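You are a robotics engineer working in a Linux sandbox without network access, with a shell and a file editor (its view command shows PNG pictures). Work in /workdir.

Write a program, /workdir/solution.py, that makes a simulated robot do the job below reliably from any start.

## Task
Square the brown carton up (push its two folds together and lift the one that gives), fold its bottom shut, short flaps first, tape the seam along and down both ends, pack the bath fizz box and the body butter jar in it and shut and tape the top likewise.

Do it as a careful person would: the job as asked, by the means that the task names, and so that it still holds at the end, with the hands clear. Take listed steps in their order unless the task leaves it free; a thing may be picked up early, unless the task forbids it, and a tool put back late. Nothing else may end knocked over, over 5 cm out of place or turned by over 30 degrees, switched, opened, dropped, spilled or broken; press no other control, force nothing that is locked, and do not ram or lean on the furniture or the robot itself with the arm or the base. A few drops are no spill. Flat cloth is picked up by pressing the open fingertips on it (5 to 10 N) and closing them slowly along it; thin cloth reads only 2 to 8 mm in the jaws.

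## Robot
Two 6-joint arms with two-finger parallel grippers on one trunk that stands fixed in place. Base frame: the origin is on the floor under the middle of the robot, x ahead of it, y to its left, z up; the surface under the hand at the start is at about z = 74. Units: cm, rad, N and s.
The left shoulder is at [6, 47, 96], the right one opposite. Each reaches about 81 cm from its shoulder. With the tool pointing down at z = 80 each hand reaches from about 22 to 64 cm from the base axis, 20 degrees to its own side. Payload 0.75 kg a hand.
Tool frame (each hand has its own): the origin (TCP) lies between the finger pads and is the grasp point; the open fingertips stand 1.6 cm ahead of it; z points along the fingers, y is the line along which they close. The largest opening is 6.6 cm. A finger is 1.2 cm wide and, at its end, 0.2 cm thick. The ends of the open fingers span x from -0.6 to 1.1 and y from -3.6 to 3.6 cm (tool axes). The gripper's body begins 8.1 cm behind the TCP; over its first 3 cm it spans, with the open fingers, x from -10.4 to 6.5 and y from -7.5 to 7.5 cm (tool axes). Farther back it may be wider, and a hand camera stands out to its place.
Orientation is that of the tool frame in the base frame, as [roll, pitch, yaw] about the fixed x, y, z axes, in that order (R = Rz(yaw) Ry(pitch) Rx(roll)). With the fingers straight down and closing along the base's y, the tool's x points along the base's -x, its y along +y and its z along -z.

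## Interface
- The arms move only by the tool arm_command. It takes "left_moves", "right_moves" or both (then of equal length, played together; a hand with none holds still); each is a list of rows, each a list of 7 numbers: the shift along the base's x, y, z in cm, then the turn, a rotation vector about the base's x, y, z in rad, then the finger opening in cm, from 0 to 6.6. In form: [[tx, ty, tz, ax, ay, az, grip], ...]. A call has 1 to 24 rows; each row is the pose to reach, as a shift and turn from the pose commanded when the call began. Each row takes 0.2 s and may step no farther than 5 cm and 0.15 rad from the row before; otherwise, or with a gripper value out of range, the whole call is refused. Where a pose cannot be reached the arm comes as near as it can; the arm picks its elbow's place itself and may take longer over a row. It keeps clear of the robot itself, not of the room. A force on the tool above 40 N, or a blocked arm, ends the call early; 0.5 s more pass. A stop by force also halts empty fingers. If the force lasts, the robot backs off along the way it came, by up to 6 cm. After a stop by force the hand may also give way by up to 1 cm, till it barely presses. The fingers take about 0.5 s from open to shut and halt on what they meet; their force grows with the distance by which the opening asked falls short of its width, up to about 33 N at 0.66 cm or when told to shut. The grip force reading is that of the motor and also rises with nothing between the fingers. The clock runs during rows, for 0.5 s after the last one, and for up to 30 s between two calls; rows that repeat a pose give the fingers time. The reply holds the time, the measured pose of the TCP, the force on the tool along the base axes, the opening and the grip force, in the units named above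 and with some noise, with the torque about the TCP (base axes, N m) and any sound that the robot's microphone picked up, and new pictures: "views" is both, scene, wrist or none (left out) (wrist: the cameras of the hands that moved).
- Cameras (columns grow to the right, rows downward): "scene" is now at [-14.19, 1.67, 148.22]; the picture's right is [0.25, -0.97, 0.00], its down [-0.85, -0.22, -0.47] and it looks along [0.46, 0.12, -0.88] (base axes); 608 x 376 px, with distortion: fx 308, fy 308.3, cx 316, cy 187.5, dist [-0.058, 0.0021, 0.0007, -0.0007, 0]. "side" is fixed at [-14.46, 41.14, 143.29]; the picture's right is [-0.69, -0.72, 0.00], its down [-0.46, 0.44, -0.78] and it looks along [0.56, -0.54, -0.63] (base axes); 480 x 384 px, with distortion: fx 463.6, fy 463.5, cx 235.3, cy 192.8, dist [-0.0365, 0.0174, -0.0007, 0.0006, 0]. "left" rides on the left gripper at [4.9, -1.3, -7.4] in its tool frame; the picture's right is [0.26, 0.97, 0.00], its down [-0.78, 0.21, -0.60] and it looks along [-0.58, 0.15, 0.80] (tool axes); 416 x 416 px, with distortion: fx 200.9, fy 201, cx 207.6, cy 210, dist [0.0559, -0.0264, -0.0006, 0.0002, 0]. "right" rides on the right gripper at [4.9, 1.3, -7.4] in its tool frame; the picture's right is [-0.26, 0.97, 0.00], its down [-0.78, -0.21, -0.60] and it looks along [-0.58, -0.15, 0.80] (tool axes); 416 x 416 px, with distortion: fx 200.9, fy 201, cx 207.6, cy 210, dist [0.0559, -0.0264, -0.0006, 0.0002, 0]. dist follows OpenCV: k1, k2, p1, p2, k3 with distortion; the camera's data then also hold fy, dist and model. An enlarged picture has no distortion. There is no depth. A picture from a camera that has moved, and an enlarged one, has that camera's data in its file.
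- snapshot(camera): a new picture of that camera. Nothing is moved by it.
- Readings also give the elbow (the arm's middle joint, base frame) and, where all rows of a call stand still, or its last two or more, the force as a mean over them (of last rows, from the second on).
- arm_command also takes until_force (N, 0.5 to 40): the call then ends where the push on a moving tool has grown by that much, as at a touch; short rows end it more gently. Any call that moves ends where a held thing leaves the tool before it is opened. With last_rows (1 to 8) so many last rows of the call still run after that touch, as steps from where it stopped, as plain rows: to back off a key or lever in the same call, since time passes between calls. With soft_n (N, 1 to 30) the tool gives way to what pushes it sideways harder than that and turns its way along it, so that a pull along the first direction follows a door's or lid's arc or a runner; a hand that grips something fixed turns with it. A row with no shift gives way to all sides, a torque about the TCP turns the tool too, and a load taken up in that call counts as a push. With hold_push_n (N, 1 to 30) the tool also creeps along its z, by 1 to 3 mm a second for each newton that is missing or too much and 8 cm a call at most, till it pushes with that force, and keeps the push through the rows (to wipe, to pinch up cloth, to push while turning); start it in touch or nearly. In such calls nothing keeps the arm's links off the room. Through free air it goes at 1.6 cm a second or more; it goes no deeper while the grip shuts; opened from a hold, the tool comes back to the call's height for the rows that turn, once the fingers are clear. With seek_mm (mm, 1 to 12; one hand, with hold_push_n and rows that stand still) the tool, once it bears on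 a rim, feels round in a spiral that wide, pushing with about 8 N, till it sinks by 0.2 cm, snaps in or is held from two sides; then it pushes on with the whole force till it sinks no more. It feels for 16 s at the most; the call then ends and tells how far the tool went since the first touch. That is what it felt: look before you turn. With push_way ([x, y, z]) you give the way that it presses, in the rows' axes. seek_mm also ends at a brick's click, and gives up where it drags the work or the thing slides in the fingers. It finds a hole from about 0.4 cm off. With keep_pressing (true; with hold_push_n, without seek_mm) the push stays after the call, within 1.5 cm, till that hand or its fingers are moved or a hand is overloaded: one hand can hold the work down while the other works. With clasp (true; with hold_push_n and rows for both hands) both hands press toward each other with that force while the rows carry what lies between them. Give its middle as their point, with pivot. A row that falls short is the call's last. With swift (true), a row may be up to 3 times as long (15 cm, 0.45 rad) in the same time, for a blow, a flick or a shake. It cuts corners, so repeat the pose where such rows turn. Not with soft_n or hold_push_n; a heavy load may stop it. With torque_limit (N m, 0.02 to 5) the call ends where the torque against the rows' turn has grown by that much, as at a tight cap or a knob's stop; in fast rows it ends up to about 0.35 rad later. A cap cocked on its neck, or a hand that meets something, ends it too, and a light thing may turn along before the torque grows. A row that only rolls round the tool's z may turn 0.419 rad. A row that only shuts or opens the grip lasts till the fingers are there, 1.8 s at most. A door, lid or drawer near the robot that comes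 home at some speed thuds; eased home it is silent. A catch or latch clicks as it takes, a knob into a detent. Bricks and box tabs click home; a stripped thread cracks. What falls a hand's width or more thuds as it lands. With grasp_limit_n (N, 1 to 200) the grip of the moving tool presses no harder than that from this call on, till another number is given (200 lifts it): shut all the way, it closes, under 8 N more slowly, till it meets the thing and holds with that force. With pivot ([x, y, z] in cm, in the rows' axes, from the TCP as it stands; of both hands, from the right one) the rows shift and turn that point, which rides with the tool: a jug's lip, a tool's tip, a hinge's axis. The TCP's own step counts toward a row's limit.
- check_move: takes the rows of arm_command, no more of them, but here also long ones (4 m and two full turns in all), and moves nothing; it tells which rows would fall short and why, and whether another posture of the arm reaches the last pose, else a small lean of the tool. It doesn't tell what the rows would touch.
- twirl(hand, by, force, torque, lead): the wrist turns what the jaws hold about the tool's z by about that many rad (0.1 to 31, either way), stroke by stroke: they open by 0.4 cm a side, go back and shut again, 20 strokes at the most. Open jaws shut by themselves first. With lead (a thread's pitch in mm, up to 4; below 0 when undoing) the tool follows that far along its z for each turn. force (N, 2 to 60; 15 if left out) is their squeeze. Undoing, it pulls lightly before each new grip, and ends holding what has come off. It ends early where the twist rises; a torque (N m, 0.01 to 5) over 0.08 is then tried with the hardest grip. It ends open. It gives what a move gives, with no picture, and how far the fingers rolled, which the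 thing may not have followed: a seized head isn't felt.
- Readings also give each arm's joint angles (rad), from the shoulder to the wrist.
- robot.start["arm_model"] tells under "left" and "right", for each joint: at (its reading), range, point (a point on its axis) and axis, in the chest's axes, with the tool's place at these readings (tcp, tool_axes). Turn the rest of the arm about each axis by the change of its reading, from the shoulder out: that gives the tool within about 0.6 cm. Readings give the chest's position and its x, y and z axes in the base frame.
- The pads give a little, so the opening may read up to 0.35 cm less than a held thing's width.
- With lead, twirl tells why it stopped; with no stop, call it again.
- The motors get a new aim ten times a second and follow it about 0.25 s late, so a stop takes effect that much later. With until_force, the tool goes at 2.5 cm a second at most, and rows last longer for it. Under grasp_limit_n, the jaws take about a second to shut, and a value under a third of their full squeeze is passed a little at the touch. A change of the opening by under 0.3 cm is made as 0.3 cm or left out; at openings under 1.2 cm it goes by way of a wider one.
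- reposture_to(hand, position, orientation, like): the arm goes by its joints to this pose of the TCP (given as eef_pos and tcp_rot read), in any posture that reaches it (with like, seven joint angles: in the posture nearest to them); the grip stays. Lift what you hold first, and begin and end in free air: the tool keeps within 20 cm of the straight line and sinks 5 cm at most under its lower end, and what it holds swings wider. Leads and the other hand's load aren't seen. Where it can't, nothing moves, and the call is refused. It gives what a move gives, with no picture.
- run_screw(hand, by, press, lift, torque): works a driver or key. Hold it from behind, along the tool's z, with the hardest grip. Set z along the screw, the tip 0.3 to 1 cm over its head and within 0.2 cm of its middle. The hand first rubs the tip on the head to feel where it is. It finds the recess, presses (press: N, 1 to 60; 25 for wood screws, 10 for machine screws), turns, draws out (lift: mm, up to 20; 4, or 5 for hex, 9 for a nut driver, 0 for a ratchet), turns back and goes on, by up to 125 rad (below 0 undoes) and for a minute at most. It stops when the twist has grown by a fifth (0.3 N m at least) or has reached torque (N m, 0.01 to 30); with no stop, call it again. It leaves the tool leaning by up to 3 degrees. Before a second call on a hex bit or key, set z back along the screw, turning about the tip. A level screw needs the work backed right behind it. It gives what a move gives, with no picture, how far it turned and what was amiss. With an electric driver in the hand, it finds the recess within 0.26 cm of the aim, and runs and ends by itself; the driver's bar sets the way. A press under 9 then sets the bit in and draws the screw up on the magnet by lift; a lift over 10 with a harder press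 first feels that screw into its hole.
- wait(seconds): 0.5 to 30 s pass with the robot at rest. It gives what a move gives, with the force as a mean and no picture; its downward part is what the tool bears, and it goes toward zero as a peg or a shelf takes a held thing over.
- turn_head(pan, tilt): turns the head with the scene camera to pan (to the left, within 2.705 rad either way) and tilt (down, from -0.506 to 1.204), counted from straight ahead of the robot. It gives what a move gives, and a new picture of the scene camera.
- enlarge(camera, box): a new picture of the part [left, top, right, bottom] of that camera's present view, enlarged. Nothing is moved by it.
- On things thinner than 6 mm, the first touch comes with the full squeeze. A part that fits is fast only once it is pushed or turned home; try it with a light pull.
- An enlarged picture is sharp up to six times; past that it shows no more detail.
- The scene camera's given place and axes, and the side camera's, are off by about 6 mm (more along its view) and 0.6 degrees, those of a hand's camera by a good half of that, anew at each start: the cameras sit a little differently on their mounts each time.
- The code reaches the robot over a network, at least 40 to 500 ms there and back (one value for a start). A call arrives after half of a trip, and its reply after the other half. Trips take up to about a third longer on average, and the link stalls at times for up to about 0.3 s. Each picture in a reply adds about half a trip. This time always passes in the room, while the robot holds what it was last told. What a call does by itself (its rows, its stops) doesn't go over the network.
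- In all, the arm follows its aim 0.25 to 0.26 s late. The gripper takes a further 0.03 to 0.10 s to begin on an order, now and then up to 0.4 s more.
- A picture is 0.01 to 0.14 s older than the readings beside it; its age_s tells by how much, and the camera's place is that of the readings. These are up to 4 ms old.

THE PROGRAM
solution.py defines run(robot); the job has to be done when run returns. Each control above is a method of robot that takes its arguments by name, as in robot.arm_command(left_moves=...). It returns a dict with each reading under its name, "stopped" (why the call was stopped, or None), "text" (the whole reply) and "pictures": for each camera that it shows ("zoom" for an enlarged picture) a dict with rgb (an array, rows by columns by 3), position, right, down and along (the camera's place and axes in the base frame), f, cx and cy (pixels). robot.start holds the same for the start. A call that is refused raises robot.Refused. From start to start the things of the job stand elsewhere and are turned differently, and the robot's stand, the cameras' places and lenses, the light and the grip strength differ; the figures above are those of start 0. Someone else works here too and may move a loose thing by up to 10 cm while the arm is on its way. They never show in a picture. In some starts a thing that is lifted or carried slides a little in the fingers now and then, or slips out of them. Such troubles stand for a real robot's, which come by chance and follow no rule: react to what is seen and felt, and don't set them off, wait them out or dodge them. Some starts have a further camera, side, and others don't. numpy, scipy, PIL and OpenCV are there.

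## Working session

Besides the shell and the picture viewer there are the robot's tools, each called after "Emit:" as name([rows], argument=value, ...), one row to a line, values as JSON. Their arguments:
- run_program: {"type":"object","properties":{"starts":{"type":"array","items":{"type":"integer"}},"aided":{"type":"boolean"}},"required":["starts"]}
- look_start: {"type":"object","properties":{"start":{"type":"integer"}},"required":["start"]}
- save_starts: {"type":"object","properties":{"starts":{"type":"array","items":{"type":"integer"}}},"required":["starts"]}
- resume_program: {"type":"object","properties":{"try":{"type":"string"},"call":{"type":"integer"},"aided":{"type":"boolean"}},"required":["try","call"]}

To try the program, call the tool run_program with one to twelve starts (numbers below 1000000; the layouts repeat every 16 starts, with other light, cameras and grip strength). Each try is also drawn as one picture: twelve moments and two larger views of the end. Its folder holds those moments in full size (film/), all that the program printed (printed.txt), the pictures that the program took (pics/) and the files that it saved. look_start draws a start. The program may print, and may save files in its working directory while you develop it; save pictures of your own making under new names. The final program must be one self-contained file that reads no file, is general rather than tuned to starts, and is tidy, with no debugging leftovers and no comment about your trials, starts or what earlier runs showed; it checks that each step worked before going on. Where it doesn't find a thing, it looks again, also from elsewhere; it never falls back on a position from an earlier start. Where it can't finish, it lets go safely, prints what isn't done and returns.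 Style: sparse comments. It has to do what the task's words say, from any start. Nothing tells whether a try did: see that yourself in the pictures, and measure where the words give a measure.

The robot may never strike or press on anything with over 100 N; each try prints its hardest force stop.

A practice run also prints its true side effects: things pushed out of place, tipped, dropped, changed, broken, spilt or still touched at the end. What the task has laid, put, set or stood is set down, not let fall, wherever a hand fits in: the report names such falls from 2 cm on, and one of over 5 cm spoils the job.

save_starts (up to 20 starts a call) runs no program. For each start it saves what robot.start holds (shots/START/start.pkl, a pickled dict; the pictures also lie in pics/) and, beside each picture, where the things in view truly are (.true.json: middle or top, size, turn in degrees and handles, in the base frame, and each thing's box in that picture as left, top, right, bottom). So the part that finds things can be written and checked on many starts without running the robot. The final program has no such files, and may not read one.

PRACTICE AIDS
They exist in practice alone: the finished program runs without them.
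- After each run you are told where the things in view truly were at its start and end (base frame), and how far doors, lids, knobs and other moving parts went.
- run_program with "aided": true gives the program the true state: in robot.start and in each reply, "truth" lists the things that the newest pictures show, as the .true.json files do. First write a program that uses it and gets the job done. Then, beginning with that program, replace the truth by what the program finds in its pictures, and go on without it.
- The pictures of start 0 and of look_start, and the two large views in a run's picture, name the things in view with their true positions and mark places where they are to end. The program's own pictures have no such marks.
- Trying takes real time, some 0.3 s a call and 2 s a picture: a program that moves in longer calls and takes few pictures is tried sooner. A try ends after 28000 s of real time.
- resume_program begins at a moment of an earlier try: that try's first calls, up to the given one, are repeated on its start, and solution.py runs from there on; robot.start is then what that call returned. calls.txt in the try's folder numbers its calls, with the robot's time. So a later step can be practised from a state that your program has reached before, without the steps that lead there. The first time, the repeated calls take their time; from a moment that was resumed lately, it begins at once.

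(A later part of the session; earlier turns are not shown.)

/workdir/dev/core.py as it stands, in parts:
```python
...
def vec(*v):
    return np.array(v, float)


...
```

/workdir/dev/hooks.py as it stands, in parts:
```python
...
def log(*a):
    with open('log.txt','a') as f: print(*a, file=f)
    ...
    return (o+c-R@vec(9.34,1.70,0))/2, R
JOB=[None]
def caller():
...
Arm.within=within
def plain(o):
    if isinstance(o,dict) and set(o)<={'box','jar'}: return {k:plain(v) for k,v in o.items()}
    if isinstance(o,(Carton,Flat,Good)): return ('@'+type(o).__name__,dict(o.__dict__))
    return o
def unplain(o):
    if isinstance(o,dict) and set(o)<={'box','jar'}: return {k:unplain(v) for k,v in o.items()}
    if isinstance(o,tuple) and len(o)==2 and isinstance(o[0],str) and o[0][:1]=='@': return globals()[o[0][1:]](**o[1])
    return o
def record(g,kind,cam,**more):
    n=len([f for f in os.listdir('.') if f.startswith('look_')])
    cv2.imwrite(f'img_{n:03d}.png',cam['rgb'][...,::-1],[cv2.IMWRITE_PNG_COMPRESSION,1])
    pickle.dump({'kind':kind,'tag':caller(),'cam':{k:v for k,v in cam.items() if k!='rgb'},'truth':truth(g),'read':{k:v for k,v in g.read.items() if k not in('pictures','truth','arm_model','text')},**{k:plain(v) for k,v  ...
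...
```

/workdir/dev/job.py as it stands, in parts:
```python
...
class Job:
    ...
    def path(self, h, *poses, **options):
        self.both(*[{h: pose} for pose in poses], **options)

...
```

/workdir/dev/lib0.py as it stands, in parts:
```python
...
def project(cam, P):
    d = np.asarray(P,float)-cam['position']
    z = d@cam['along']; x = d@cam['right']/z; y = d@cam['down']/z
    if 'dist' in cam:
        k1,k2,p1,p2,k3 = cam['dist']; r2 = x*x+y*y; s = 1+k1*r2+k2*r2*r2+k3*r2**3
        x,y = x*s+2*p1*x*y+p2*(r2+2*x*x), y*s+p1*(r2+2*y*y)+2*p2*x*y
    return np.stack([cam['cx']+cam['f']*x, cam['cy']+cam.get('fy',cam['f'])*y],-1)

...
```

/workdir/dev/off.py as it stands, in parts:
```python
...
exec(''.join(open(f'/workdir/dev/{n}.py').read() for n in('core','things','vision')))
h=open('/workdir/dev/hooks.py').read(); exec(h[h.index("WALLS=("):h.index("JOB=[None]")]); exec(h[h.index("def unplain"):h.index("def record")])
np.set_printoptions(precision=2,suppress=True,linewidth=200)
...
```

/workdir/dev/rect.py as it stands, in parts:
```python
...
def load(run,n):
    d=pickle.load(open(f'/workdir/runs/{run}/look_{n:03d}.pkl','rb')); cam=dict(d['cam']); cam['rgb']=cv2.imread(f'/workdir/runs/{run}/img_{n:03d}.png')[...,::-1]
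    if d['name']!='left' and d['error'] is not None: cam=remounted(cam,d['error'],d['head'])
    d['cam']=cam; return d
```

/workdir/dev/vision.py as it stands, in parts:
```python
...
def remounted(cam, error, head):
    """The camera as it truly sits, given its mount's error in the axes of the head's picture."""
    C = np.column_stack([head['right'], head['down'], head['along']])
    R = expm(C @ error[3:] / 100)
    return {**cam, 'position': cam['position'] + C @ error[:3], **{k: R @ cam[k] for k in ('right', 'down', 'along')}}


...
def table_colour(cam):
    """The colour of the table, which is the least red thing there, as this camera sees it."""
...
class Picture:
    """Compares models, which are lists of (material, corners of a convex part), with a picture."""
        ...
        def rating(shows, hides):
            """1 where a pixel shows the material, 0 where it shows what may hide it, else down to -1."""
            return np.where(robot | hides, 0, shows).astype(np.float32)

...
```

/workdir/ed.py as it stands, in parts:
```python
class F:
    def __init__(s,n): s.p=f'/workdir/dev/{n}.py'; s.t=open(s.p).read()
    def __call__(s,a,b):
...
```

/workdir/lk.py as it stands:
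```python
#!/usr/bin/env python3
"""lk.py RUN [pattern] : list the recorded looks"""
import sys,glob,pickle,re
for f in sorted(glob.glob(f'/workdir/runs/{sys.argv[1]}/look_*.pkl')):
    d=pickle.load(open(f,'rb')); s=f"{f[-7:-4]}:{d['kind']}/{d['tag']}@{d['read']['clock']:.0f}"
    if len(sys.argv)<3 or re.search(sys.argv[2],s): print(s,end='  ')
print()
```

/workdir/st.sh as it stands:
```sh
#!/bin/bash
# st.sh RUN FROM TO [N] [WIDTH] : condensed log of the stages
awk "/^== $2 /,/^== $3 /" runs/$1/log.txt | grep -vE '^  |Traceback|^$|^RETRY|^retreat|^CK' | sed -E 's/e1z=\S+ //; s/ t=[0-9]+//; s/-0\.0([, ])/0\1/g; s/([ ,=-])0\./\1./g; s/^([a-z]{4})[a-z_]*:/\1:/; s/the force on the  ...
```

View /tmp/a.png

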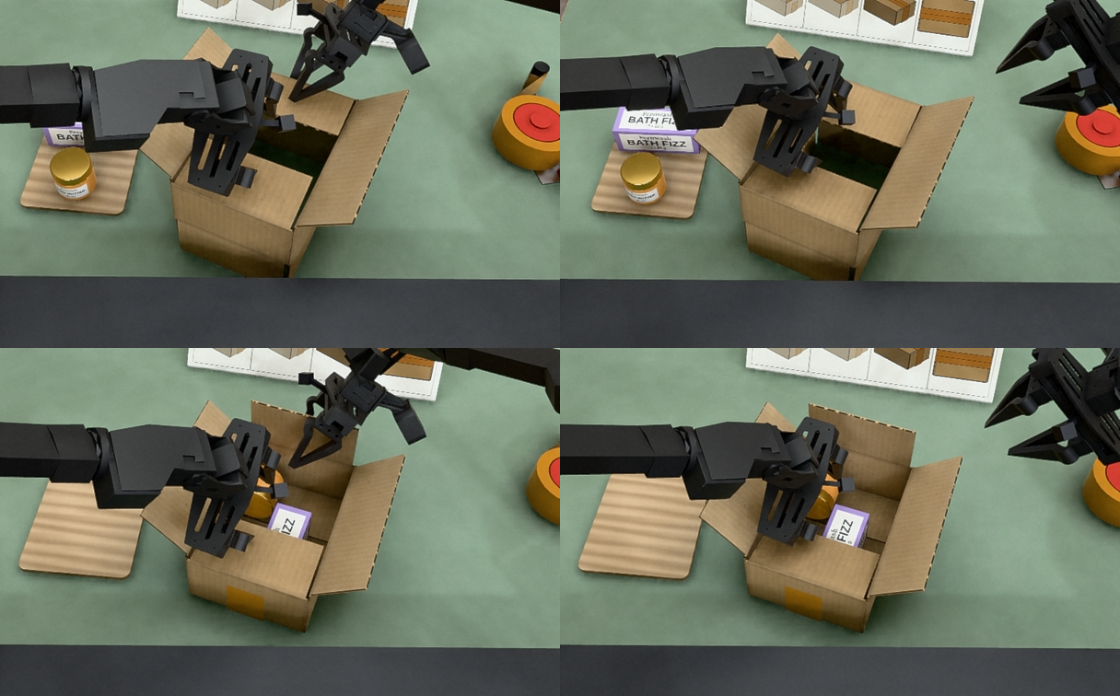

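```bash
cd /workdir && cat dev/vision.py
```

```text
PLATE = vec(-24, 17.77, 60.36, 83.3)


def backproject(cam, pixel, z):
    """Where the ray through a pixel meets a level plane."""
    xy = (np.asarray(pixel, float) - (cam['cx'], cam['cy'])) / cam['f']
    xy = xy / (1 + cam.get('dist', [0])[0] * np.sum(xy ** 2, -1, keepdims=True))
    ray = cam['along'] + xy[..., :1] * cam['right'] + xy[..., 1:] * cam['down']
    return cam['position'] + ray * (z - cam['position'][2]) / np.minimum(ray[..., 2:], -0.01)


def remounted(cam, error, head):
    """The camera as it truly sits, given its mount's error in the axes of the head's picture."""
    C = np.column_stack([head['right'], head['down'], head['along']])
    R = expm(C @ error[3:] / 100)
    return {**cam, 'position': cam['position'] + C @ error[:3], **{k: R @ cam[k] for k in ('right', 'down', 'along')}}


def plate_edges(plate):
    """Points on the free edges of the plate that the arms stand on, with the outward direction."""
    rear, front, side, top = plate
    points = [((front, y, top), X) for y in np.linspace(-34, 34, 50)]
    points += [((rear, s * y, top), -X) for y in np.linspace(10, 55, 25) for s in (1, -1)]
    points += [((x, s * side, top), s * Y) for x in np.linspace(-21, -2, 25) for s in (1, -1)]
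    return np.array(points, float).transpose(1, 0, 2)


def edge_marks(cam, seen_from, reach):
    """Where the plate's colour ends, searched across each expected edge."""
    points, out = plate_edges(PLATE)
    pixels = project(seen_from, points)
    along = project(seen_from, points + np.cross(Z, out)) - pixels
    normals = along[:, ::-1] * (-1, 1) / np.linalg.norm(along, axis=1, keepdims=True)
    normals *= np.sign(np.sum(normals * (project(seen_from, points + out) - pixels), 1, keepdims=True))
    steps = np.arange(-reach - 2, reach + 2.1, 0.25)
    grid = (pixels[:, None] + steps[:, None] * normals[:, None]).astype(np.float32)
    strips = cv2.remap(cv2.GaussianBlur(cam['rgb'].astype(np.float32), (0, 0), 0.6), grid, None, cv2.INTER_LINEAR)
    change = np.linalg.norm(strips - strips[:, :8].mean(1, keepdims=True), axis=2)
    slope = np.maximum(change[:, 6:] - change[:, :-6], 0) * (np.maximum.accumulate(change, 1)[:, :-6] < 22)
    peak = slope ** 4
    marks = pixels + normals * (peak @ steps[3:-3] / (peak.sum(1) + 1e-9))[:, None]
    inside = np.all((grid > 2) & (grid < vec(*cam['rgb'].shape[1::-1]) - 3), axis=(1, 2))
    return marks, normals, inside & (slope.max(1) > 18) & ((points - cam['position']) @ cam['along'] > 20)


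def mount_error(pictures):
    error, points = np.zeros(6), plate_edges(PLATE)[0]
    for reach in (12, 4):
        found = [edge_marks(cam, remounted(cam, error, cam), reach) for cam in pictures]

        def misses(e):
            return np.concatenate([np.sum((project(remounted(cam, e, cam), points) - marks) * normals, 1)[good]
                                   for cam, (marks, normals, good) in zip(pictures, found)] + [e / 5])

        error = least_squares(misses, error, loss='soft_l1', f_scale=0.3).x
    return error


def ramp(x, edge, width):
    return np.clip((x - edge) / width, -1, 1)


def log_colours(rgb):
    return np.log(cv2.GaussianBlur(rgb.astype(np.float32), (0, 0), 0.9) + 6)


def table_colour(cam):
    """The colour of the table, which is the least red thing there, as this camera sees it."""
    points = np.array([(x, y, TABLE) for x in range(22, 57) for y in range(-45, 36)])
    u, v = project(cam, points[(points - cam['position']) @ cam['along'] > 15]).astype(int).T
    inside = (u >= 0) & (v >= 0) & (u < cam['rgb'].shape[1]) & (v < cam['rgb'].shape[0])
    logs = log_colours(cam['rgb'])[v[inside], u[inside]]
    logs = logs[logs[:, 1] > np.median(logs[:, 1]) - 0.4]
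    red = logs[:, 0] - logs[:, 1]
    return np.median(logs[red < np.percentile(red, 15) + 0.05], axis=0)


class Picture:
    """Compares models, which are lists of (material, corners of a convex part), with a picture."""

    def __init__(self, cam, table):
        self.cam = cam
        r, g, b = np.moveaxis(log_colours(cam['rgb']) - table, 2, 0)
        red, yellow, light = r - g, g - b, np.maximum(np.maximum(r, b) - 0.15, g)
        warm = np.minimum(ramp(red, 0.16, 0.05), ramp(yellow, 0, 0.05))
        scarlet = np.minimum(ramp(red - 0.6 * np.maximum(yellow, 0), 0.5, 0.1), ramp(yellow, -0.27, 0.05))
        lit = yellow + 0.3 * np.minimum(light, 0)
        gold = np.minimum(np.minimum(warm, -scarlet), np.maximum(ramp(lit - red / 4, 0.35, 0.08), ramp(lit - red, 0.02, 0.05)))
        pale = np.minimum(np.minimum(ramp(red - yellow, 0.13, 0.05), -ramp(yellow, 0.01, 0.04)), -scarlet)
        robot = (light < -0.4) & (pale > -0.5) & (red < 0.3) | (light < -1.7)

        def rating(shows, hides):
            """1 where a pixel shows the material, 0 where it shows what may hide it, else down to -1."""
            return np.where(robot | hides, 0, shows).astype(np.float32)

        self.light, self.hue = light, np.dstack([red, yellow])
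        self.rating = {'card': rating(warm, scarlet > 0),
                       'red': rating(scarlet, False),
                       'tape': rating(np.maximum(gold, np.minimum(warm, -0.15)), scarlet > 0),
                       'jar': rating(np.maximum(gold, np.minimum(np.maximum(warm, pale), -0.3)), False),
                       'box': rating(pale, gold > 0)}

    def cover(self, model, grown=1.0):
        """The ratings of the pixels that the model covers; later parts hide earlier ones."""
        pixels = project(self.cam, np.concatenate([corners for _, corners in model]))
        pixels += (grown - 1) * (pixels - pixels.mean(0))
        size = self.cam['rgb'].shape[1::-1]
        low, high = (np.clip(edge, 0, size).astype(int) for edge in (pixels.min(0), pixels.max(0) + 2))
        if np.any(high <= low):
            return np.zeros(0)
        canvas, materials = np.zeros((high - low)[::-1], np.uint8), list(self.rating)
        pixels = np.clip((pixels - low) * 16, -1e5, 1e5).astype(np.int32)
        for material, corners in model:
            part, pixels = pixels[:len(corners)], pixels[len(corners):]
            cv2.fillConvexPoly(canvas, cv2.convexHull(part), materials.index(material) + 1 if material else 0, shift=4)
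        return np.concatenate([self.rating[m][low[1]:high[1], low[0]:high[0]][canvas == materials.index(m) + 1]
                               for m in {m for m, _ in model if m}])

    def fit(self, model, start, spread, trust=15, rounds=24):
        """Evolves the model's parameters to the best match, drawn to `start` by `trust`."""
        scale = np.diag(spread)[:, np.nonzero(spread)[0]]
        rng, at, shape = np.random.default_rng(0), np.zeros(scale.shape[1]), np.eye(scale.shape[1])

        def score(x):
            return self.cover(model(*(start + scale @ x))).sum() - trust * x @ x

        for _ in range(rounds):
            steps = rng.standard_normal((12 + 3 * len(at), len(at))) @ shape.T
            steps = np.r_[steps, -steps]
            best = steps[np.argsort([-score(at + step) for step in steps])[:len(steps) // 5]]
            at += best.mean(0)
            shape = np.linalg.cholesky(0.4 * shape @ shape.T + 0.6 * best.T @ best / len(best))
        return start + scale @ at

    def match(self, model):
        """The shares of the model's outline that the picture bears out and denies, and of its fringe that looks alike."""
        inner, outer = self.cover(model), self.cover(model, 1.25)
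        shown = np.sum(inner > 0.5)
        return vec(shown, np.sum(inner < -0.7), (np.sum(outer > 0.5) - shown) / 0.56) / max(len(inner), 1)

    def sample(self, values, points):
        pixels = project(self.cam, points).astype(np.float32)
        return cv2.remap(values, pixels, None, cv2.INTER_LINEAR, borderMode=cv2.BORDER_REPLICATE)

    def blobs(self, material, z, width, rightmost=-70):
        """Middles of the patches of a material on the table that are at least so many cm wide, largest first."""
        points = backproject(self.cam, np.dstack(np.indices(self.light.shape)[::-1]), z)
        green = (np.abs(self.hue).max(2) < 0.05) & np.all(np.abs(points[..., :2] - (37, -12)) < (21, 58), 2)
        green = cv2.erode(green.astype(np.uint8), np.ones((5, 5)))
        if not green.any():
            return []
        table = cv2.fillConvexPoly(green, cv2.convexHull(cv2.findNonZero(green)), 1)
        kernel = np.ones((int(width * self.cam['f'] / 100),) * 2)
        mask = cv2.morphologyEx(table * (self.rating[material] > 0) * (points[..., 1] > rightmost), cv2.MORPH_CLOSE, kernel)
        n, labels = cv2.connectedComponents(cv2.morphologyEx(mask, cv2.MORPH_OPEN, kernel))
        return [patch.mean(0) for patch in sorted((points[labels == k] for k in range(1, n)), key=len, reverse=True)]


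def block(xs, ys, zs):
    return np.array([(x, y, z) for x in xs for y in ys for z in zs], float)


def drum(x, y, radius, zs):
    return np.array([(x, y, z) + radius * heading(a) for a in range(0, 360, 15) for z in zs])


def placed(model, p, R):
    return [(material, p + corners @ R.T) for material, corners in model]


GOODS = {'box': (block((-6.25, 6.25), (-2.4, 2.4), (-5, 0)), 5.0), 'jar': (drum(0, 0, 2.8, (-5.4, 0)), 5.4)}
GUN = [(None, np.r_[drum(12.9, 2.6, 5.6, (-2.7,)), block((4, 24), (-3, 2), (-2.7,))]),
       ('red', block((-5.9, 6.8), (-1, 1.2), (-1.55, 1.55))),
       ('tape', np.r_[block((17.7,), (5.1,), (-2.4, 2.4)), block((22.4,), (-4,), (-2.4, 2.4))]),
       ('tape', drum(23.5, -3.4, 1.2, (-2.4, 2.4))),
       ('tape', drum(12.9, 2.6, 5.4, (-2.4, 2.4))),
       ('red', drum(12.9, 2.6, 3.6, (2.4,)))]


def gun_model(p, R, eye):
    return placed(GUN if (eye - p) @ R[:, 2] > 0 else GUN[1:-1] + GUN[:1], p, R)


def good_model(name):
    return lambda x, y, yaw, top: placed([(name, GOODS[name][0])], vec(x, y, top), turn(Z, yaw))


def flat_model(x, y, yaw, rise):
    low = block((-18.1, 3), (-11.7, 11.7), (0.2,))
    high = block((-3, 18.1), (-11.7, 11.7), (0.8 + max(rise, 0),))
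    return placed([('card', np.r_[low, high, high - (0, 0, 0.6)])], vec(x, y, TABLE), turn(Z, yaw))


def carton_model(c):
    if c.roll in (LYING, ON_END):
        long, short, tube = turn(c.U, c.skew) @ Z, c.V, c.U
        mid = c.mid + (10.68 * long[2] + 0.2) * Z
    else:
        long, short, tube = c.U, heading(c.yaw + 90 + c.skew), Z
        mid = c.at(0, 0, -3.9)
    model = []
    for out, along, angle, (far, half, hinge) in zip((short, -short, long, -long), (long, long, short, short), c.flaps,
                                                     2 * [(7.85, 10.7, 4.3)] + 2 * [(10.85, 7.7, 3.9)]):
        wall, ends = mid + far * out, np.array([[-half], [half]]) * along
        inside, up = swept(angle, 7.6, 0)
        foot, crease = wall - (4.5 if c.roll == TOP_UP else hinge + 7.6) * tube, wall + hinge * tube
        tip = crease - (inside + 0.15) * out + up * tube
        model += [('card', np.r_[foot + ends, crease + ends]), ('card', np.r_[crease + 0.97 * ends, tip + 0.97 * ends])]
    if c.roll == TOP_UP:
        model.append(('card', c.mid + block((-10.7, 10.7), (-7.7, 7.7), (0.6,)) @ np.array([long, short, tube])))
    return model


def carton_family(guess, loose=OPEN):
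    """Cartons like the guess: how to make one from its parameters, their start and their spread."""
    def carton(x, y, yaw, skew, *flaps):
        return Carton(vec(x, y, TABLE), yaw, guess.roll, skew, flaps)

    soft = guess.roll != TOP_UP and guess.flaps[2] < 45
    return carton, vec(*guess.mid[:2], guess.yaw, guess.skew * soft, *guess.flaps), vec(1.5, 1.5, 6, 6 * soft, *loose)


class Eyes:
    """Finds the things of the job with the head's camera. What is not found comes back as None."""

    def __init__(self, rig):
        self.rig = rig
        self.error = self.table = self.head = self.last = None

    def shot(self, reply, name):
        return self.rig.take(reply)['pictures'][name]

    def turn_head(self, pan=0.0, tilt=0.85):
        self.head = self.shot(self.rig.robot.turn_head(pan=pan, tilt=tilt), 'scene')
        return self.head

    def calibrate(self):
        self.error = mount_error([self.turn_head(pan, 1.2) for pan in (0.7, -0.7, 0.0)] + [self.turn_head()])
        self.table = {'scene': table_colour(self.head),
                      'left': table_colour(self.shot(self.rig.robot.snapshot(camera='left'), 'left'))}

    def picture(self, cam):
        return Picture(remounted(cam, self.error, self.head), self.table['scene'])

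    def zoom(self, point, half):
        size = vec(*self.head['rgb'].shape[1::-1])
        half = min(half * self.head['f'] / ((point - self.head['position']) @ self.head['along']), size[1] / 2)
        mid = np.clip(project(self.head, point), half, size - half)
        box = np.r_[mid - half, mid + half].astype(int).tolist()
        return self.picture(self.shot(self.rig.robot.enlarge(camera='scene', box=box), 'zoom'))

    def find(self, model, guess, spread, yaws, limits, patch):
        """Fits a model, whose parameters begin with x, y and yaw: at the guess, anywhere, and with the head turned."""
        def best(picture, starts, scale, *options):
            fits = [picture.fit(model, start, np.multiply(spread, scale), *options) for start in starts]
            return sorted(fits, key=lambda found: -picture.cover(model(*found)).sum())

        def turned(start):
            return [vec(*start[:2], start[2] + yaw, *guess[3:]) for yaw in yaws]

        def refine(start):
            corners = np.concatenate([part for _, part in model(*start)])
            self.last = picture = self.zoom((corners.min(0) + corners.max(0)) / 2, 9 + np.ptp(corners, axis=0).max() / 2.5)
            found = picture.fit(model, start, spread)
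            if np.linalg.norm(found[:2] - start[:2]) > 2.5 or abs(found[2] - start[2]) > 10 or not fits(found):
                found = best(picture, turned(found), 1.5, 4)[0]
            return found if fits(found) else None

        def fits(found):
            shown, denied, fringe = self.last.match(model(*found))
            return shown > limits[0] and denied < limits[1] and fringe < 0.35 and 20 < found[0] < 63

        found = None if np.isnan(guess[0]) else refine(guess)
        for pan in (0.0, 0.35, -0.35):
            if found is None:
                whole = self.picture(self.turn_head(pan))
                for blob in whole.blobs(*patch)[:4]:
                    if found is None:
                        rough = np.r_[2, 2, 2, np.zeros(len(guess) - 3)]
                        found = refine(best(whole, turned(vec(*blob[:2], guess[2])), rough, 2, 9)[0])
                if pan:
                    self.turn_head()
        return found

    def flat(self, guess=None):
        start = vec(*guess.mid[:2], guess.yaw, 0) if guess else vec(np.nan, np.nan, 0, 0)
        found = self.find(flat_model, start, (2, 2, 8, 0.1), (0, 45, 90, 135), (0.5, 0.06), ('card', TABLE, 4))
        if found is None:
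            return None
        x, y, yaw, rise = found
        slots = [self.last.sample(self.last.light, vec(x, y, TABLE + 0.8 + max(rise, 0)) + (
            block(side * np.linspace(2, 4, 21), (-10, -8, -6, 6, 8, 10), (0,)) @ turn(Z, yaw).T).reshape(21, 6, 3))
                 for side in (-1, 1)]
        depths = [np.mean(np.median(s, 0) - s.min(0)) for s in slots]
        return Flat(vec(x, y, TABLE), wrap(yaw + 180 * (depths[1] > depths[0])))

    def carton(self, guess, loose=OPEN):
        """`loose` tells by how many degrees each flap may be off the guess."""
        carton, start, spread = carton_family(guess, loose)
        found = self.find(lambda *x: carton_model(carton(*x)), start, spread, (-60, -30, 0, 30, 60), (0.25, 0.13),
                          ('card', TABLE + 10, 4))
        return None if found is None else carton(*found)

    def stance(self, *guesses):
        """The carton, whichever of these ways it stands."""
        picture = self.zoom(guesses[0].mid + 9 * Z, 26)
        fits = [carton(*picture.fit(lambda *x: carton_model(carton(*x)), start, 2.5 * spread, 4))
                for carton, start, spread in map(carton_family, guesses)]
        fits.sort(key=lambda c: -picture.cover(carton_model(c)).sum())
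        return self.carton(fits[0]) or self.carton(fits[1])

    def gun(self, guess=None):
        """The gun on the table, as the place of its handle and its axes."""
        def pose(x, y, yaw):
            return vec(x, y, TABLE + 2.9), turn(Z, yaw)

        start = vec(*guess[0][:2], bearing(guess[1][:, 0])) if guess else vec(np.nan, np.nan, 0)
        found = self.find(lambda *x: placed(GUN, *pose(*x)), start, (1.5, 1.5, 8), range(0, 360, 45), (0.35, 0.12),
                          ('red', TABLE + 3.5, 1.5))
        return None if found is None else pose(*found)

    def gun_stays(self, gun):
        return self.zoom(gun[0] + gun[1] @ vec(9, 1.5, 0), 19).match(placed(GUN, *gun))[1] < 0.2

    def held_gun(self, p, R):
        """The gun in a hand at this pose, in the hand's axes."""
        def pose(*x):
            G = TIPPED @ expm(np.radians(x[3:]))
            return TIPPED @ x[:3] - G @ HELD_AT, G

        def model(*x):
            origin, G = pose(*x)
            return gun_model(p + R @ origin, R @ G, self.head['position'])

        picture = self.zoom(p + R @ TIPPED @ vec(5, 1.5, 0), 19)
        for wider in (1, 3):
            found = picture.fit(model, np.zeros(6), (wider, 0.3, 0.4 * wider, 2.5, 4 * wider, 2), 70)
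            shown, denied, _ = picture.match(model(*found))
            if shown > 0.3 and denied < 0.12:
                return pose(*found)

    def good(self, name, guess=None):
        height = GOODS[name][1]
        start = vec(*guess.top[:2], guess.yaw, guess.top[2]) if guess else vec(np.nan, np.nan, 0, TABLE + 0.9 + height)
        found = self.find(good_model(name), start, (0.8, 0.8, 8 * (name == 'box'), 0),
                          (0, 45, 90, 135) if name == 'box' else (0,), (0.25, 0.2), (name, TABLE + 4, 1.4, -25))
        return None if found is None else Good(vec(*found[:2], found[3]), found[2], height)

    def close_up(self, name, guess):
        """A thing under the left hand, placed as that hand reads places."""
        cam = self.shot(self.rig.robot.snapshot(camera='left'), 'left')
        picture, model = Picture(cam, self.table['left']), good_model(name)
        found = picture.fit(model, vec(*guess.top[:2], guess.yaw, guess.top[2]), (1, 1, 3 * (name == 'box'), 0.4), 100)
        shown, denied, _ = picture.match(model(*found))
        if shown > 0.35 and denied < 0.25 and np.linalg.norm(found[:2] - guess.top[:2]) < 2.5:
            return Good(vec(*found[:2], found[3]), found[2], guess.height)

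    def packed(self, name, c):
        """The thing where it shows inside the open carton."""
        picture, height = self.zoom(c.at(0, 0, 0), 21), GOODS[name][1]
        points = np.array([[c.at(u, v, -2.6) for u in np.arange(-3, 10, 0.5)] for v in np.arange(-6.5, 7, 0.5)])
        shown = (picture.sample(picture.rating[name], points) > 0) & (picture.sample(picture.light, points) > -0.3)
        if shown.sum() < 8:
            return None
        walls = [(None, corners) for _, corners in carton_model(c)[2:4] + carton_model(c)[6:8]]
        start = points[shown].mean(0) - 3 * c.U * (name == 'box')
        x, y, yaw, top = picture.fit(lambda *x: good_model(name)(*x) + walls,
                                     vec(*start[:2], c.yaw, TABLE + 0.7 + height), (1.5, 1, 4, 0), 5)
        return Good(vec(x, y, top), yaw, height)

    def taped(self, c):
        """Whether a strip shows on both sides of the seam and down the near end."""
        picture = self.zoom(c.at(0, 0, -3), 21)
        places = [(u, 0.8) for u in range(-9, 10, 2)] + [(-10.9, -1), (-10.9, -2)]
        hues = picture.sample(picture.hue, [[c.at(u, v, h) for v in (-0.6, 0.6, -6, -5, 5, 6)] for u, h in places])
        contrast = np.linalg.norm(hues[:, :2] - np.median(hues[:, 2:], 1, keepdims=True), axis=2)
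        return np.sum(contrast < 0.045) < 3 and contrast[-2:].min() > 0.1
```

```bash
cd /workdir && ./st.sh 081_start42 0 3 200 150 | grep -E "^==|SEE|Trouble" | head -40; ./lk.py 081_start42 'flat|stance'
```

```text
== 0 survey
SEE good survey:6  err -.1,-.1,.0
SEE good survey:6  err -.1,-.1,.0
SEE gun survey:7  err .1,.1,.0,-.6
== 1 square_up
SEE flat arrange:7  err 10.0,69.1,-75.4
Trouble: the right hand cannot reach [48. 52. 87.]
SEE flat arrange:7  err -.2,.1,.2
SEE flat drag:11  err -.1,0,.3
SEE flat arrange:7  err -.6,0,.4
SEE flat lift_fold:15  err -.6,0,.8
SEE carton square_up:2 21,-9,-2,-12,0,0,0,0 err -14.5,-1.8,.2,12.1 F0,0,0,0
== 2 stand_up
SEE carton stand_up:7 56,-82,85,29,0,0,0,0 err 20.2,-73.9,87.1,28.4 F0,0,0,0
SEE stance stand_up:7 56,-82,85,29,0,0,0,0 err 20.2,-73.9,87.1,28.4 F0,0,0,0
Trouble: the left hand cannot reach [ 39. -82. 103.]
SEE carton stand_up:7 43,-75,37,56,0,0,0,0 err 8.0,-67.8,38.9,55.4 F0,0,0,0 WRONG ROLL
SEE stance stand_up:7 43,-75,37,56,0,0,0,0 err 8.0,-67.8,38.9,55.4 F0,0,0,0 WRONG ROLL
Trouble: the left hand cannot reach [ 37. -60. 102.]
SEE carton stand_up:7 44,-76,38,56,0,0,0,0 err 8.8,-67.9,39.7,55.6 F0,0,0,0 WRONG ROLL
SEE stance stand_up:7 44,-76,38,56,0,0,0,0 err 8.8,-67.9,39.7,55.6 F0,0,0,0 WRONG ROLL
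Trouble: the left hand cannot reach [ 38. -60. 102.]
SEE carton stand_up:7 27,-6,34,49,0,0,0,0 err -8.5,1.3,36.3,48.7 F0,0,0,0 WRONG ROLL
SEE stance stand_up:7 27,-6,34,49,0,0,0,0 err -8.5,1.3,36.3,48.7 F0,0,0,0 WRONG ROLL
Trouble: the right hand cannot reach [ 40. -18. 102.]
012:flat/arrange:7@25  013:flat/arrange:7@25  014:flat/arrange:7@28  015:flat/arrange:7@28  016:flat/arrange:7@30  017:flat/arrange:7@32  018:flat/arrange:7@32  019:flat/arrange:7@32  020:flat/arrange:7@32  021:flat/arrange:7@37  022:flat/arrange:7@52  023:flat/arrange:7@54  024:flat/arrange:7@54  025:flat/drag:11@60  026:flat/arrange:7@72  027:flat/lift_fold:15@77  029:stance/stand_up:7@150  034:stance/stand_up:7@168  039:stance/stand_up:7@188  044:stance/stand_up:7@207  
```

```bash
cd /workdir && cat > dev/vl.py <<'E'
import pickle,glob,os,sys
src=''.join(open(f'/workdir/dev/{n}.py').read() for n in ('core','things',os.environ.get('VIS','vision'),'job'))
h=open('/workdir/dev/hooks.py').read(); src+=h[:h.index('JOB=[None]')]+h[h.index('def plain'):h.index('def record')]
exec(src)
def load(run,n):
    d=pickle.load(open(f'/workdir/runs/{run}/look_{n:03d}.pkl','rb')); d['cam']['rgb']=cv2.imread(f'/workdir/runs/{run}/img_{n:03d}.png')[...,::-1].copy(); d['args']=[unplain(a) for a in d['args']]
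    return d
def pic(d): return Picture(remounted(d['cam'],d['error'],d['head']),d['table']['scene']) if d['name']!='left' else Picture(d['cam'],d['table']['left'])
def rimg(r): return np.dstack([np.clip(-r,0,1),np.clip(r,0,1),0*r]).__mul__(255).astype(np.uint8)
def grid(ims,cols,w,out='/tmp/a.png'):
    ims=[cv2.resize(i,(w,int(w*i.shape[0]/i.shape[1])),interpolation=cv2.INTER_AREA) for i in ims]
    h=max(i.shape[0] for i in ims); ims=[np.pad(i,((0,h-i.shape[0]),(0,0),(0,0))) for i in ims]
    while len(ims)%cols: ims.append(0*ims[0])
    cv2.imwrite(out,np.vstack([np.hstack(ims[i:i+cols]) for i in range(0,len(ims),cols)])[...,::-1])
E
python3 - <<'E'
import sys; sys.path.insert(0,'dev')
from vl import *
ims=[]
for n in (12,13,28):
    d=load('081_start42',n); p=pic(d); ims+=[d['cam']['rgb'],rimg(p.rating['card'])]
print(d['table'])
grid(ims,2,520)
E
grep "SEE" runs/081_start42/log.txt | sed -n 4,10p
```

```text
{'scene': array([5.45, 5.56, 5.42], dtype=float32), 'left': array([5.44, 5.5 , 5.34], dtype=float32)}
SEE flat arrange:7  err 10.0,69.1,-75.4 m=0.97,0.00,0.21
SEE flat arrange:7  err -0.2,0.1,0.2 m=0.53,0.02,0.05
SEE flat drag:11  err -0.1,-0.0,0.3 m=0.83,0.01,0.06
SEE flat arrange:7  err -0.6,-0.0,0.4 m=0.64,0.01,0.03
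SEE flat lift_fold:15  err -0.6,-0.0,0.8 m=0.71,0.01,0.04
SEE carton square_up:2 21,-9,-2,-12,0,0,0,0 err -14.5,-1.8,0.2,12.1 F0,0,0,0 m=0.53,0.10,0.05
SEE carton stand_up:7 56,-82,85,29,0,0,0,0 err 20.2,-73.9,87.1,28.4 F0,0,0,0 m=0.81,0.04,0.12
```

View /tmp/a.png

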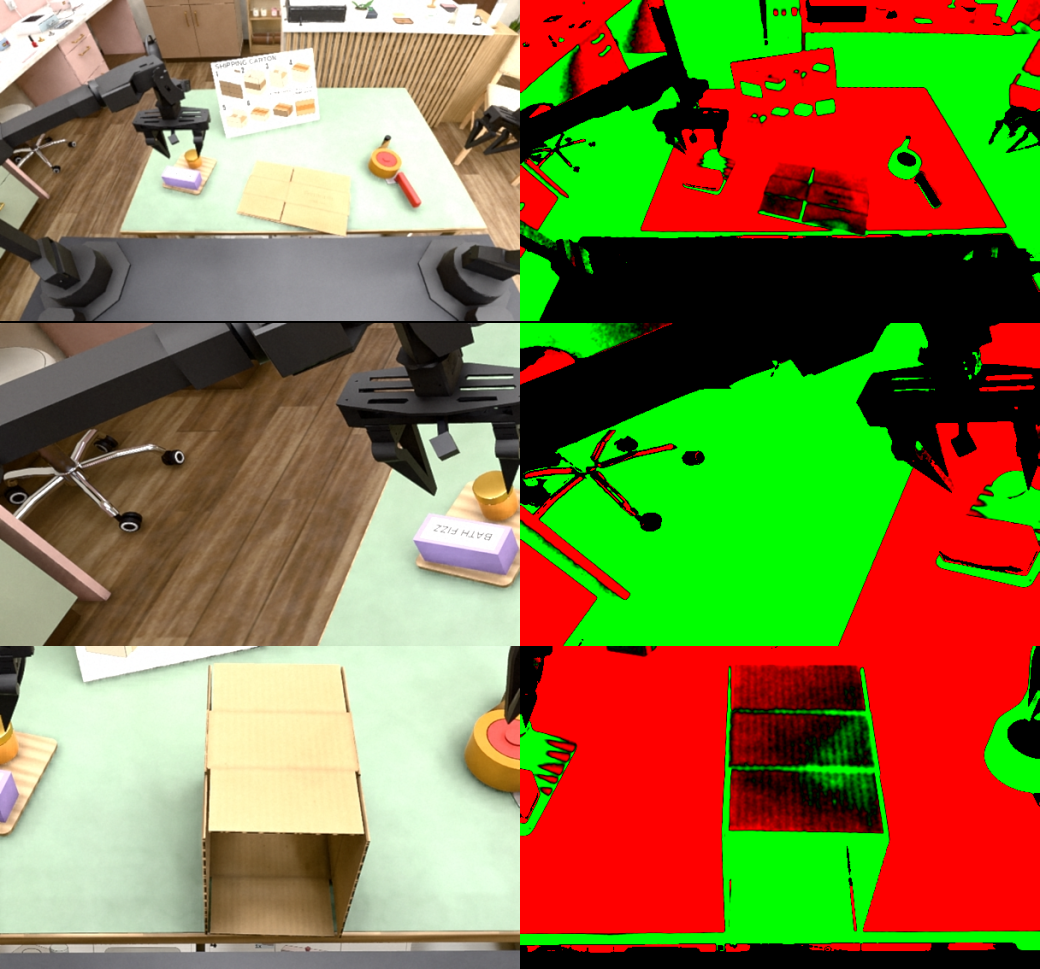

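```bash
cd /workdir && ls shots | tr '\n' ' '; ls shots/$(ls shots | head -1) shots/$(ls shots | head -1)/pics
```

```text
0 1 10 11 12 13 14 15 2 3 4 5 6 7 8 9 shots/0:
pics
start.pkl

shots/0/pics:
000_left.json
000_left.png
000_left.true.json
000_right.json
000_right.png
000_right.true.json
000_scene.json
000_scene.png
000_scene.true.json
000_side.json
000_side.png
000_side.true.json
```

Emit:
save_starts(starts=[1000,1001,1002,1003,1004,1005,1006,1007,1008,1009,1010,1011,1012,1013,1014,1015,1016,1017,1018,1019])

```text
shots/1000: start.pkl, pics/000_scene.true.json, pics/000_right.true.json, pics/000_left.true.json, pics/000_side.true.json
shots/1001: start.pkl, pics/000_scene.true.json, pics/000_right.true.json, pics/000_left.true.json, pics/000_side.true.json
shots/1002: start.pkl, pics/000_scene.true.json, pics/000_right.true.json, pics/000_left.true.json, pics/000_side.true.json
shots/1003: start.pkl, pics/000_scene.true.json, pics/000_right.true.json, pics/000_left.true.json, pics/000_side.true.json
shots/1004: start.pkl, pics/000_scene.true.json, pics/000_right.true.json, pics/000_left.true.json, pics/000_side.true.json
shots/1005: start.pkl, pics/000_scene.true.json, pics/000_right.true.json, pics/000_left.true.json, pics/000_side.true.json
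shots/1006: start.pkl, pics/000_scene.true.json, pics/000_right.true.json, pics/000_left.true.json, pics/000_side.true.json
shots/1007: start.pkl, pics/000_scene.true.json, pics/000_right.true.json, pics/000_left.true.json, pics/000_side.true.json
shots/1008: start.pkl, pics/000_scene.true.json, pics/000_right.true.json, pics/000_left.true.json, pics/000_side.true.json
shots/1009: start.pkl, pics/000_scene.true.json, pics/000_right.true.json, pics/000_left.true.json, pics/000_side.true.json
shots/1010: start.pkl, pics/000_scene.true.json, pics/000_right.true.json, pics/000_left.true.json, pics/000_side.true.json
shots/1011: start.pkl, pics/000_scene.true.json, pics/000_right.true.json, pics/000_left.true.json, pics/000_side.true.json
shots/1012: start.pkl, pics/000_scene.true.json, pics/000_right.true.json, pics/000_left.true.json, pics/000_side.true.json
shots/1013: start.pkl, pics/000_scene.true.json, pics/000_right.true.json, pics/000_left.true.json, pics/000_side.true.json
shots/1014: start.pkl, pics/000_scene.true.json, pics/000_right.true.json, pics/000_left.true.json, pics/000_side.true.json
shots/1015: start.pkl, pics/000_scene.true.json, pics/000_right.true.json, pics/000_left.true.json, pics/000_side.true.json
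shots/1016: start.pkl, pics/000_scene.true.json, pics/000_right.true.json, pics/000_left.true.json, pics/000_side.true.json
shots/1017: start.pkl, pics/000_scene.true.json, pics/000_right.true.json, pics/000_left.true.json, pics/000_side.true.json
shots/1018: start.pkl, pics/000_scene.true.json, pics/000_right.true.json, pics/000_left.true.json, pics/000_side.true.json
shots/1019: start.pkl, pics/000_scene.true.json, pics/000_right.true.json, pics/000_left.true.json, pics/000_side.true.json
```

Emit:
save_starts(starts=[1020,1021,1022,1023,1024,1025,1026,1027,1028,1029,1030,1031,1032,1033,1034,1035,1036,1037,1038,1039])

```text
shots/1020: start.pkl, pics/000_scene.true.json, pics/000_right.true.json, pics/000_left.true.json, pics/000_side.true.json
shots/1021: start.pkl, pics/000_scene.true.json, pics/000_right.true.json, pics/000_left.true.json, pics/000_side.true.json
shots/1022: start.pkl, pics/000_scene.true.json, pics/000_right.true.json, pics/000_left.true.json, pics/000_side.true.json
shots/1023: start.pkl, pics/000_scene.true.json, pics/000_right.true.json, pics/000_left.true.json, pics/000_side.true.json
shots/1024: start.pkl, pics/000_scene.true.json, pics/000_right.true.json, pics/000_left.true.json, pics/000_side.true.json
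shots/1025: start.pkl, pics/000_scene.true.json, pics/000_right.true.json, pics/000_left.true.json, pics/000_side.true.json
shots/1026: start.pkl, pics/000_scene.true.json, pics/000_right.true.json, pics/000_left.true.json, pics/000_side.true.json
shots/1027: start.pkl, pics/000_scene.true.json, pics/000_right.true.json, pics/000_left.true.json, pics/000_side.true.json
shots/1028: start.pkl, pics/000_scene.true.json, pics/000_right.true.json, pics/000_left.true.json, pics/000_side.true.json
shots/1029: start.pkl, pics/000_scene.true.json, pics/000_right.true.json, pics/000_left.true.json, pics/000_side.true.json
shots/1030: start.pkl, pics/000_scene.true.json, pics/000_right.true.json, pics/000_left.true.json, pics/000_side.true.json
shots/1031: start.pkl, pics/000_scene.true.json, pics/000_right.true.json, pics/000_left.true.json, pics/000_side.true.json
shots/1032: start.pkl, pics/000_scene.true.json, pics/000_right.true.json, pics/000_left.true.json, pics/000_side.true.json
shots/1033: start.pkl, pics/000_scene.true.json, pics/000_right.true.json, pics/000_left.true.json, pics/000_side.true.json
shots/1034: start.pkl, pics/000_scene.true.json, pics/000_right.true.json, pics/000_left.true.json, pics/000_side.true.json
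shots/1035: start.pkl, pics/000_scene.true.json, pics/000_right.true.json, pics/000_left.true.json, pics/000_side.true.json
shots/1036: start.pkl, pics/000_scene.true.json, pics/000_right.true.json, pics/000_left.true.json, pics/000_side.true.json
shots/1037: start.pkl, pics/000_scene.true.json, pics/000_right.true.json, pics/000_left.true.json, pics/000_side.true.json
shots/1038: start.pkl, pics/000_scene.true.json, pics/000_right.true.json, pics/000_left.true.json, pics/000_side.true.json
shots/1039: start.pkl, pics/000_scene.true.json, pics/000_right.true.json, pics/000_left.true.json, pics/000_side.true.json
```

Emit:
save_starts(starts=[1040,1041,1042,1043,1044,1045,1046,1047,1048,1049,1050,1051,1052,1053,1054,1055,1056,1057,1058,42])

```text
shots/1040: start.pkl, pics/000_scene.true.json, pics/000_right.true.json, pics/000_left.true.json, pics/000_side.true.json
shots/1041: start.pkl, pics/000_scene.true.json, pics/000_right.true.json, pics/000_left.true.json, pics/000_side.true.json
shots/1042: start.pkl, pics/000_scene.true.json, pics/000_right.true.json, pics/000_left.true.json, pics/000_side.true.json
shots/1043: start.pkl, pics/000_scene.true.json, pics/000_right.true.json, pics/000_left.true.json, pics/000_side.true.json
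shots/1044: start.pkl, pics/000_scene.true.json, pics/000_right.true.json, pics/000_left.true.json, pics/000_side.true.json
shots/1045: start.pkl, pics/000_scene.true.json, pics/000_right.true.json, pics/000_left.true.json, pics/000_side.true.json
shots/1046: start.pkl, pics/000_scene.true.json, pics/000_right.true.json, pics/000_left.true.json, pics/000_side.true.json
shots/1047: start.pkl, pics/000_scene.true.json, pics/000_right.true.json, pics/000_left.true.json, pics/000_side.true.json
shots/1048: start.pkl, pics/000_scene.true.json, pics/000_right.true.json, pics/000_left.true.json, pics/000_side.true.json
shots/1049: start.pkl, pics/000_scene.true.json, pics/000_right.true.json, pics/000_left.true.json, pics/000_side.true.json
shots/1050: start.pkl, pics/000_scene.true.json, pics/000_right.true.json, pics/000_left.true.json, pics/000_side.true.json
shots/1051: start.pkl, pics/000_scene.true.json, pics/000_right.true.json, pics/000_left.true.json, pics/000_side.true.json
shots/1052: start.pkl, pics/000_scene.true.json, pics/000_right.true.json, pics/000_left.true.json, pics/000_side.true.json
shots/1053: start.pkl, pics/000_scene.true.json, pics/000_right.true.json, pics/000_left.true.json, pics/000_side.true.json
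shots/1054: start.pkl, pics/000_scene.true.json, pics/000_right.true.json, pics/000_left.true.json, pics/000_side.true.json
shots/1055: start.pkl, pics/000_scene.true.json, pics/000_right.true.json, pics/000_left.true.json, pics/000_side.true.json
shots/1056: start.pkl, pics/000_scene.true.json, pics/000_right.true.json, pics/000_left.true.json, pics/000_side.true.json
shots/1057: start.pkl, pics/000_scene.true.json, pics/000_right.true.json, pics/000_left.true.json, pics/000_side.true.json
shots/1058: start.pkl, pics/000_scene.true.json, pics/000_right.true.json, pics/000_left.true.json, pics/000_side.true.json
shots/42: start.pkl, pics/000_scene.true.json, pics/000_right.true.json, pics/000_left.true.json, pics/000_side.true.json
```

```bash
cd /workdir && cat > dev/expo.py <<'E'
import sys; sys.path.insert(0,'dev')
from vl import *
rows=[]
for s in sorted(os.listdir('shots'),key=int):
    st=pickle.load(open(f'shots/{s}/start.pkl','rb')); cam=st['pictures']['scene']
    T=json.load(open(f'shots/{s}/pics/000_scene.true.json')); T=T if isinstance(T,list) else [v for v in T.values() if isinstance(v,list)][0]
    T={t['name']:t for t in T}
    P=np.array([vec(*t['centre'])+(dx,dy,0.2) for n,t in T.items() if ('left' in n or 'back' in n) and 'centre' in t for dx in(-1.5,0,1.5) for dy in (-1.5,0,1.5)])
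    u,v=project(cam,P).astype(int).T; ok=(u>0)&(v>0)&(u<607)&(v<375)
    c=cv2.GaussianBlur(cam['rgb'].astype(np.float32),(0,0),0.9)[v[ok],u[ok]]; c=c[c[:,0]>0.8*c[:,0].max()]; c=np.median(c,0)
    t=np.exp(table_colour(cam))-6
    rows.append((int(s),t,c))
pickle.dump(rows,open('/tmp/expo.pkl','wb'))
rows.sort(key=lambda r:r[2][0])
for s,t,c in rows[:4]+rows[4:-16:5]+rows[-16:]:
    d=np.log(c+6)-np.log(t+6); print(s,t.round(),c.round(),f'red {d[0]-d[1]:.2f} yel {d[1]-d[2]:.2f} light {d[1]:.2f}')
E
python3 dev/expo.py; python3 - <<'E'
import sys; sys.path.insert(0,'/workdir/dev')
from vl import *
for n in (3,5,12,13,21,25,28):
    d=load('081_start42',n); im=d['cam']['rgb']; print(n,d['name'],im.shape,np.percentile(im.reshape(-1,3),(50,90,99),axis=0).round().tolist(), (np.exp(table_colour(d['cam']))-6).round())
im=load('081_start42',28)['cam']['rgb']; print(im[100:200:20,300],im[250:330:20,300],im[100:300:40,150])
E
```

```text
1044 [140. 169. 149.] [165. 143. 102.] red 0.32 yel 0.20 light -0.16
1042 [131. 150. 132.] [167. 134.  98.] red 0.34 yel 0.19 light -0.10
7 [140. 163. 141.] [177. 146. 103.] red 0.33 yel 0.19 light -0.10
1017 [130. 139. 110.] [178. 135.  87.] red 0.33 yel 0.20 light -0.02
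1054 [134. 158. 136.] [181. 150. 106.] red 0.34 yel 0.19 light -0.05
3 [138. 158. 133.] [184. 151. 106.] red 0.32 yel 0.18 light -0.04
1023 [139. 165. 144.] [190. 161. 116.] red 0.32 yel 0.19 light -0.02
1027 [145. 176. 158.] [195. 170. 127.] red 0.32 yel 0.18 light -0.04
1051 [139. 161. 142.] [197. 163. 117.] red 0.32 yel 0.19 light 0.01
1005 [155. 177. 152.] [201. 165. 115.] red 0.32 yel 0.19 light -0.07
1036 [157. 186. 173.] [204. 174. 134.] red 0.32 yel 0.18 light -0.07
6 [162. 187. 163.] [212. 178. 128.] red 0.31 yel 0.19 light -0.05
1001 [157. 178. 154.] [216. 174. 125.] red 0.33 yel 0.18 light -0.02
1048 [168. 187. 156.] [222. 179. 123.] red 0.31 yel 0.18 light -0.04
1020 [175. 191. 155.] [228. 178. 120.] red 0.32 yel 0.19 light -0.06
1012 [185. 236. 218.] [233. 215. 168.] red 0.31 yel 0.16 light -0.09
1010 [184. 221. 204.] [233. 206. 162.] red 0.30 yel 0.15 light -0.07
1055 [175. 207. 180.] [234. 200. 146.] red 0.31 yel 0.17 light -0.03
1025 [187. 205. 172.] [235. 188. 130.] red 0.31 yel 0.19 light -0.08
1002 [189. 226. 201.] [236. 207. 161.] red 0.30 yel 0.13 light -0.09
1045 [182. 213. 181.] [237. 201. 142.] red 0.32 yel 0.17 light -0.06
1047 [194. 230. 210.] [237. 207. 162.] red 0.30 yel 0.15 light -0.10
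1003 [172. 199. 173.] [238. 198. 147.] red 0.32 yel 0.16 light -0.00
1040 [175. 171. 138.] [238. 169. 114.] red 0.31 yel 0.17 light -0.01
1057 [194. 221. 199.] [240. 203. 157.] red 0.29 yel 0.14 light -0.08
5 [183. 210. 180.] [241. 201. 144.] red 0.31 yel 0.17 light -0.04
1004 [198. 223. 190.] [250. 205. 148.] red 0.31 yel 0.16 light -0.08
9 [183. 206. 178.] [251. 207. 150.] red 0.30 yel 0.16 light 0.00
4 [208. 231. 189.] [251. 203. 142.] red 0.31 yel 0.16 light -0.12
1021 [201. 221. 180.] [253. 204. 141.] red 0.30 yel 0.16 light -0.08
42 [221. 248. 215.] [254. 233. 171.] red 0.20 yel 0.16 light -0.06
1035 [206. 234. 204.] [255. 227. 175.] red 0.24 yel 0.12 light -0.03
3 scene (376, 608, 3) [[154.0, 143.0, 132.0], [255.0, 255.0, 245.0], [255.0, 255.0, 255.0]] [227. 253. 221.]
5 scene (376, 608, 3) [[153.0, 143.0, 132.0], [255.0, 255.0, 245.0], [255.0, 255.0, 255.0]] [227. 253. 221.]
12 scene (376, 608, 3) [[153.0, 143.0, 132.0], [255.0, 255.0, 245.0], [255.0, 255.0, 255.0]] [227. 253. 221.]
13 zoom (378, 608, 3) [[121.0, 96.0, 67.0], [213.0, 238.0, 205.0], [255.0, 254.0, 254.0]] [214. 242. 209.]
21 scene (376, 608, 3) [[153.0, 142.0, 132.0], [255.0, 255.0, 245.0], [255.0, 255.0, 255.0]] [226. 253. 220.]
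25 zoom (378, 608, 3) [[196.0, 205.0, 157.0], [255.0, 254.0, 223.0], [255.0, 255.0, 255.0]] [203. 229. 199.]
28 zoom (378, 608, 3) [[215.0, 238.0, 191.0], [255.0, 255.0, 223.0], [255.0, 255.0, 255.0]] [215. 242. 210.]
[[255 242 180]
 [254 242 178]
 [255 239 179]
 [255 244 183]
 [255 244 182]] [[118  89  47]
 [106  79  43]
 [141 114  76]
 [157 125  83]] [[225 253 218]
 [224 253 220]
 [210 239 206]
 [205 229 200]
 [201 227 196]]
```

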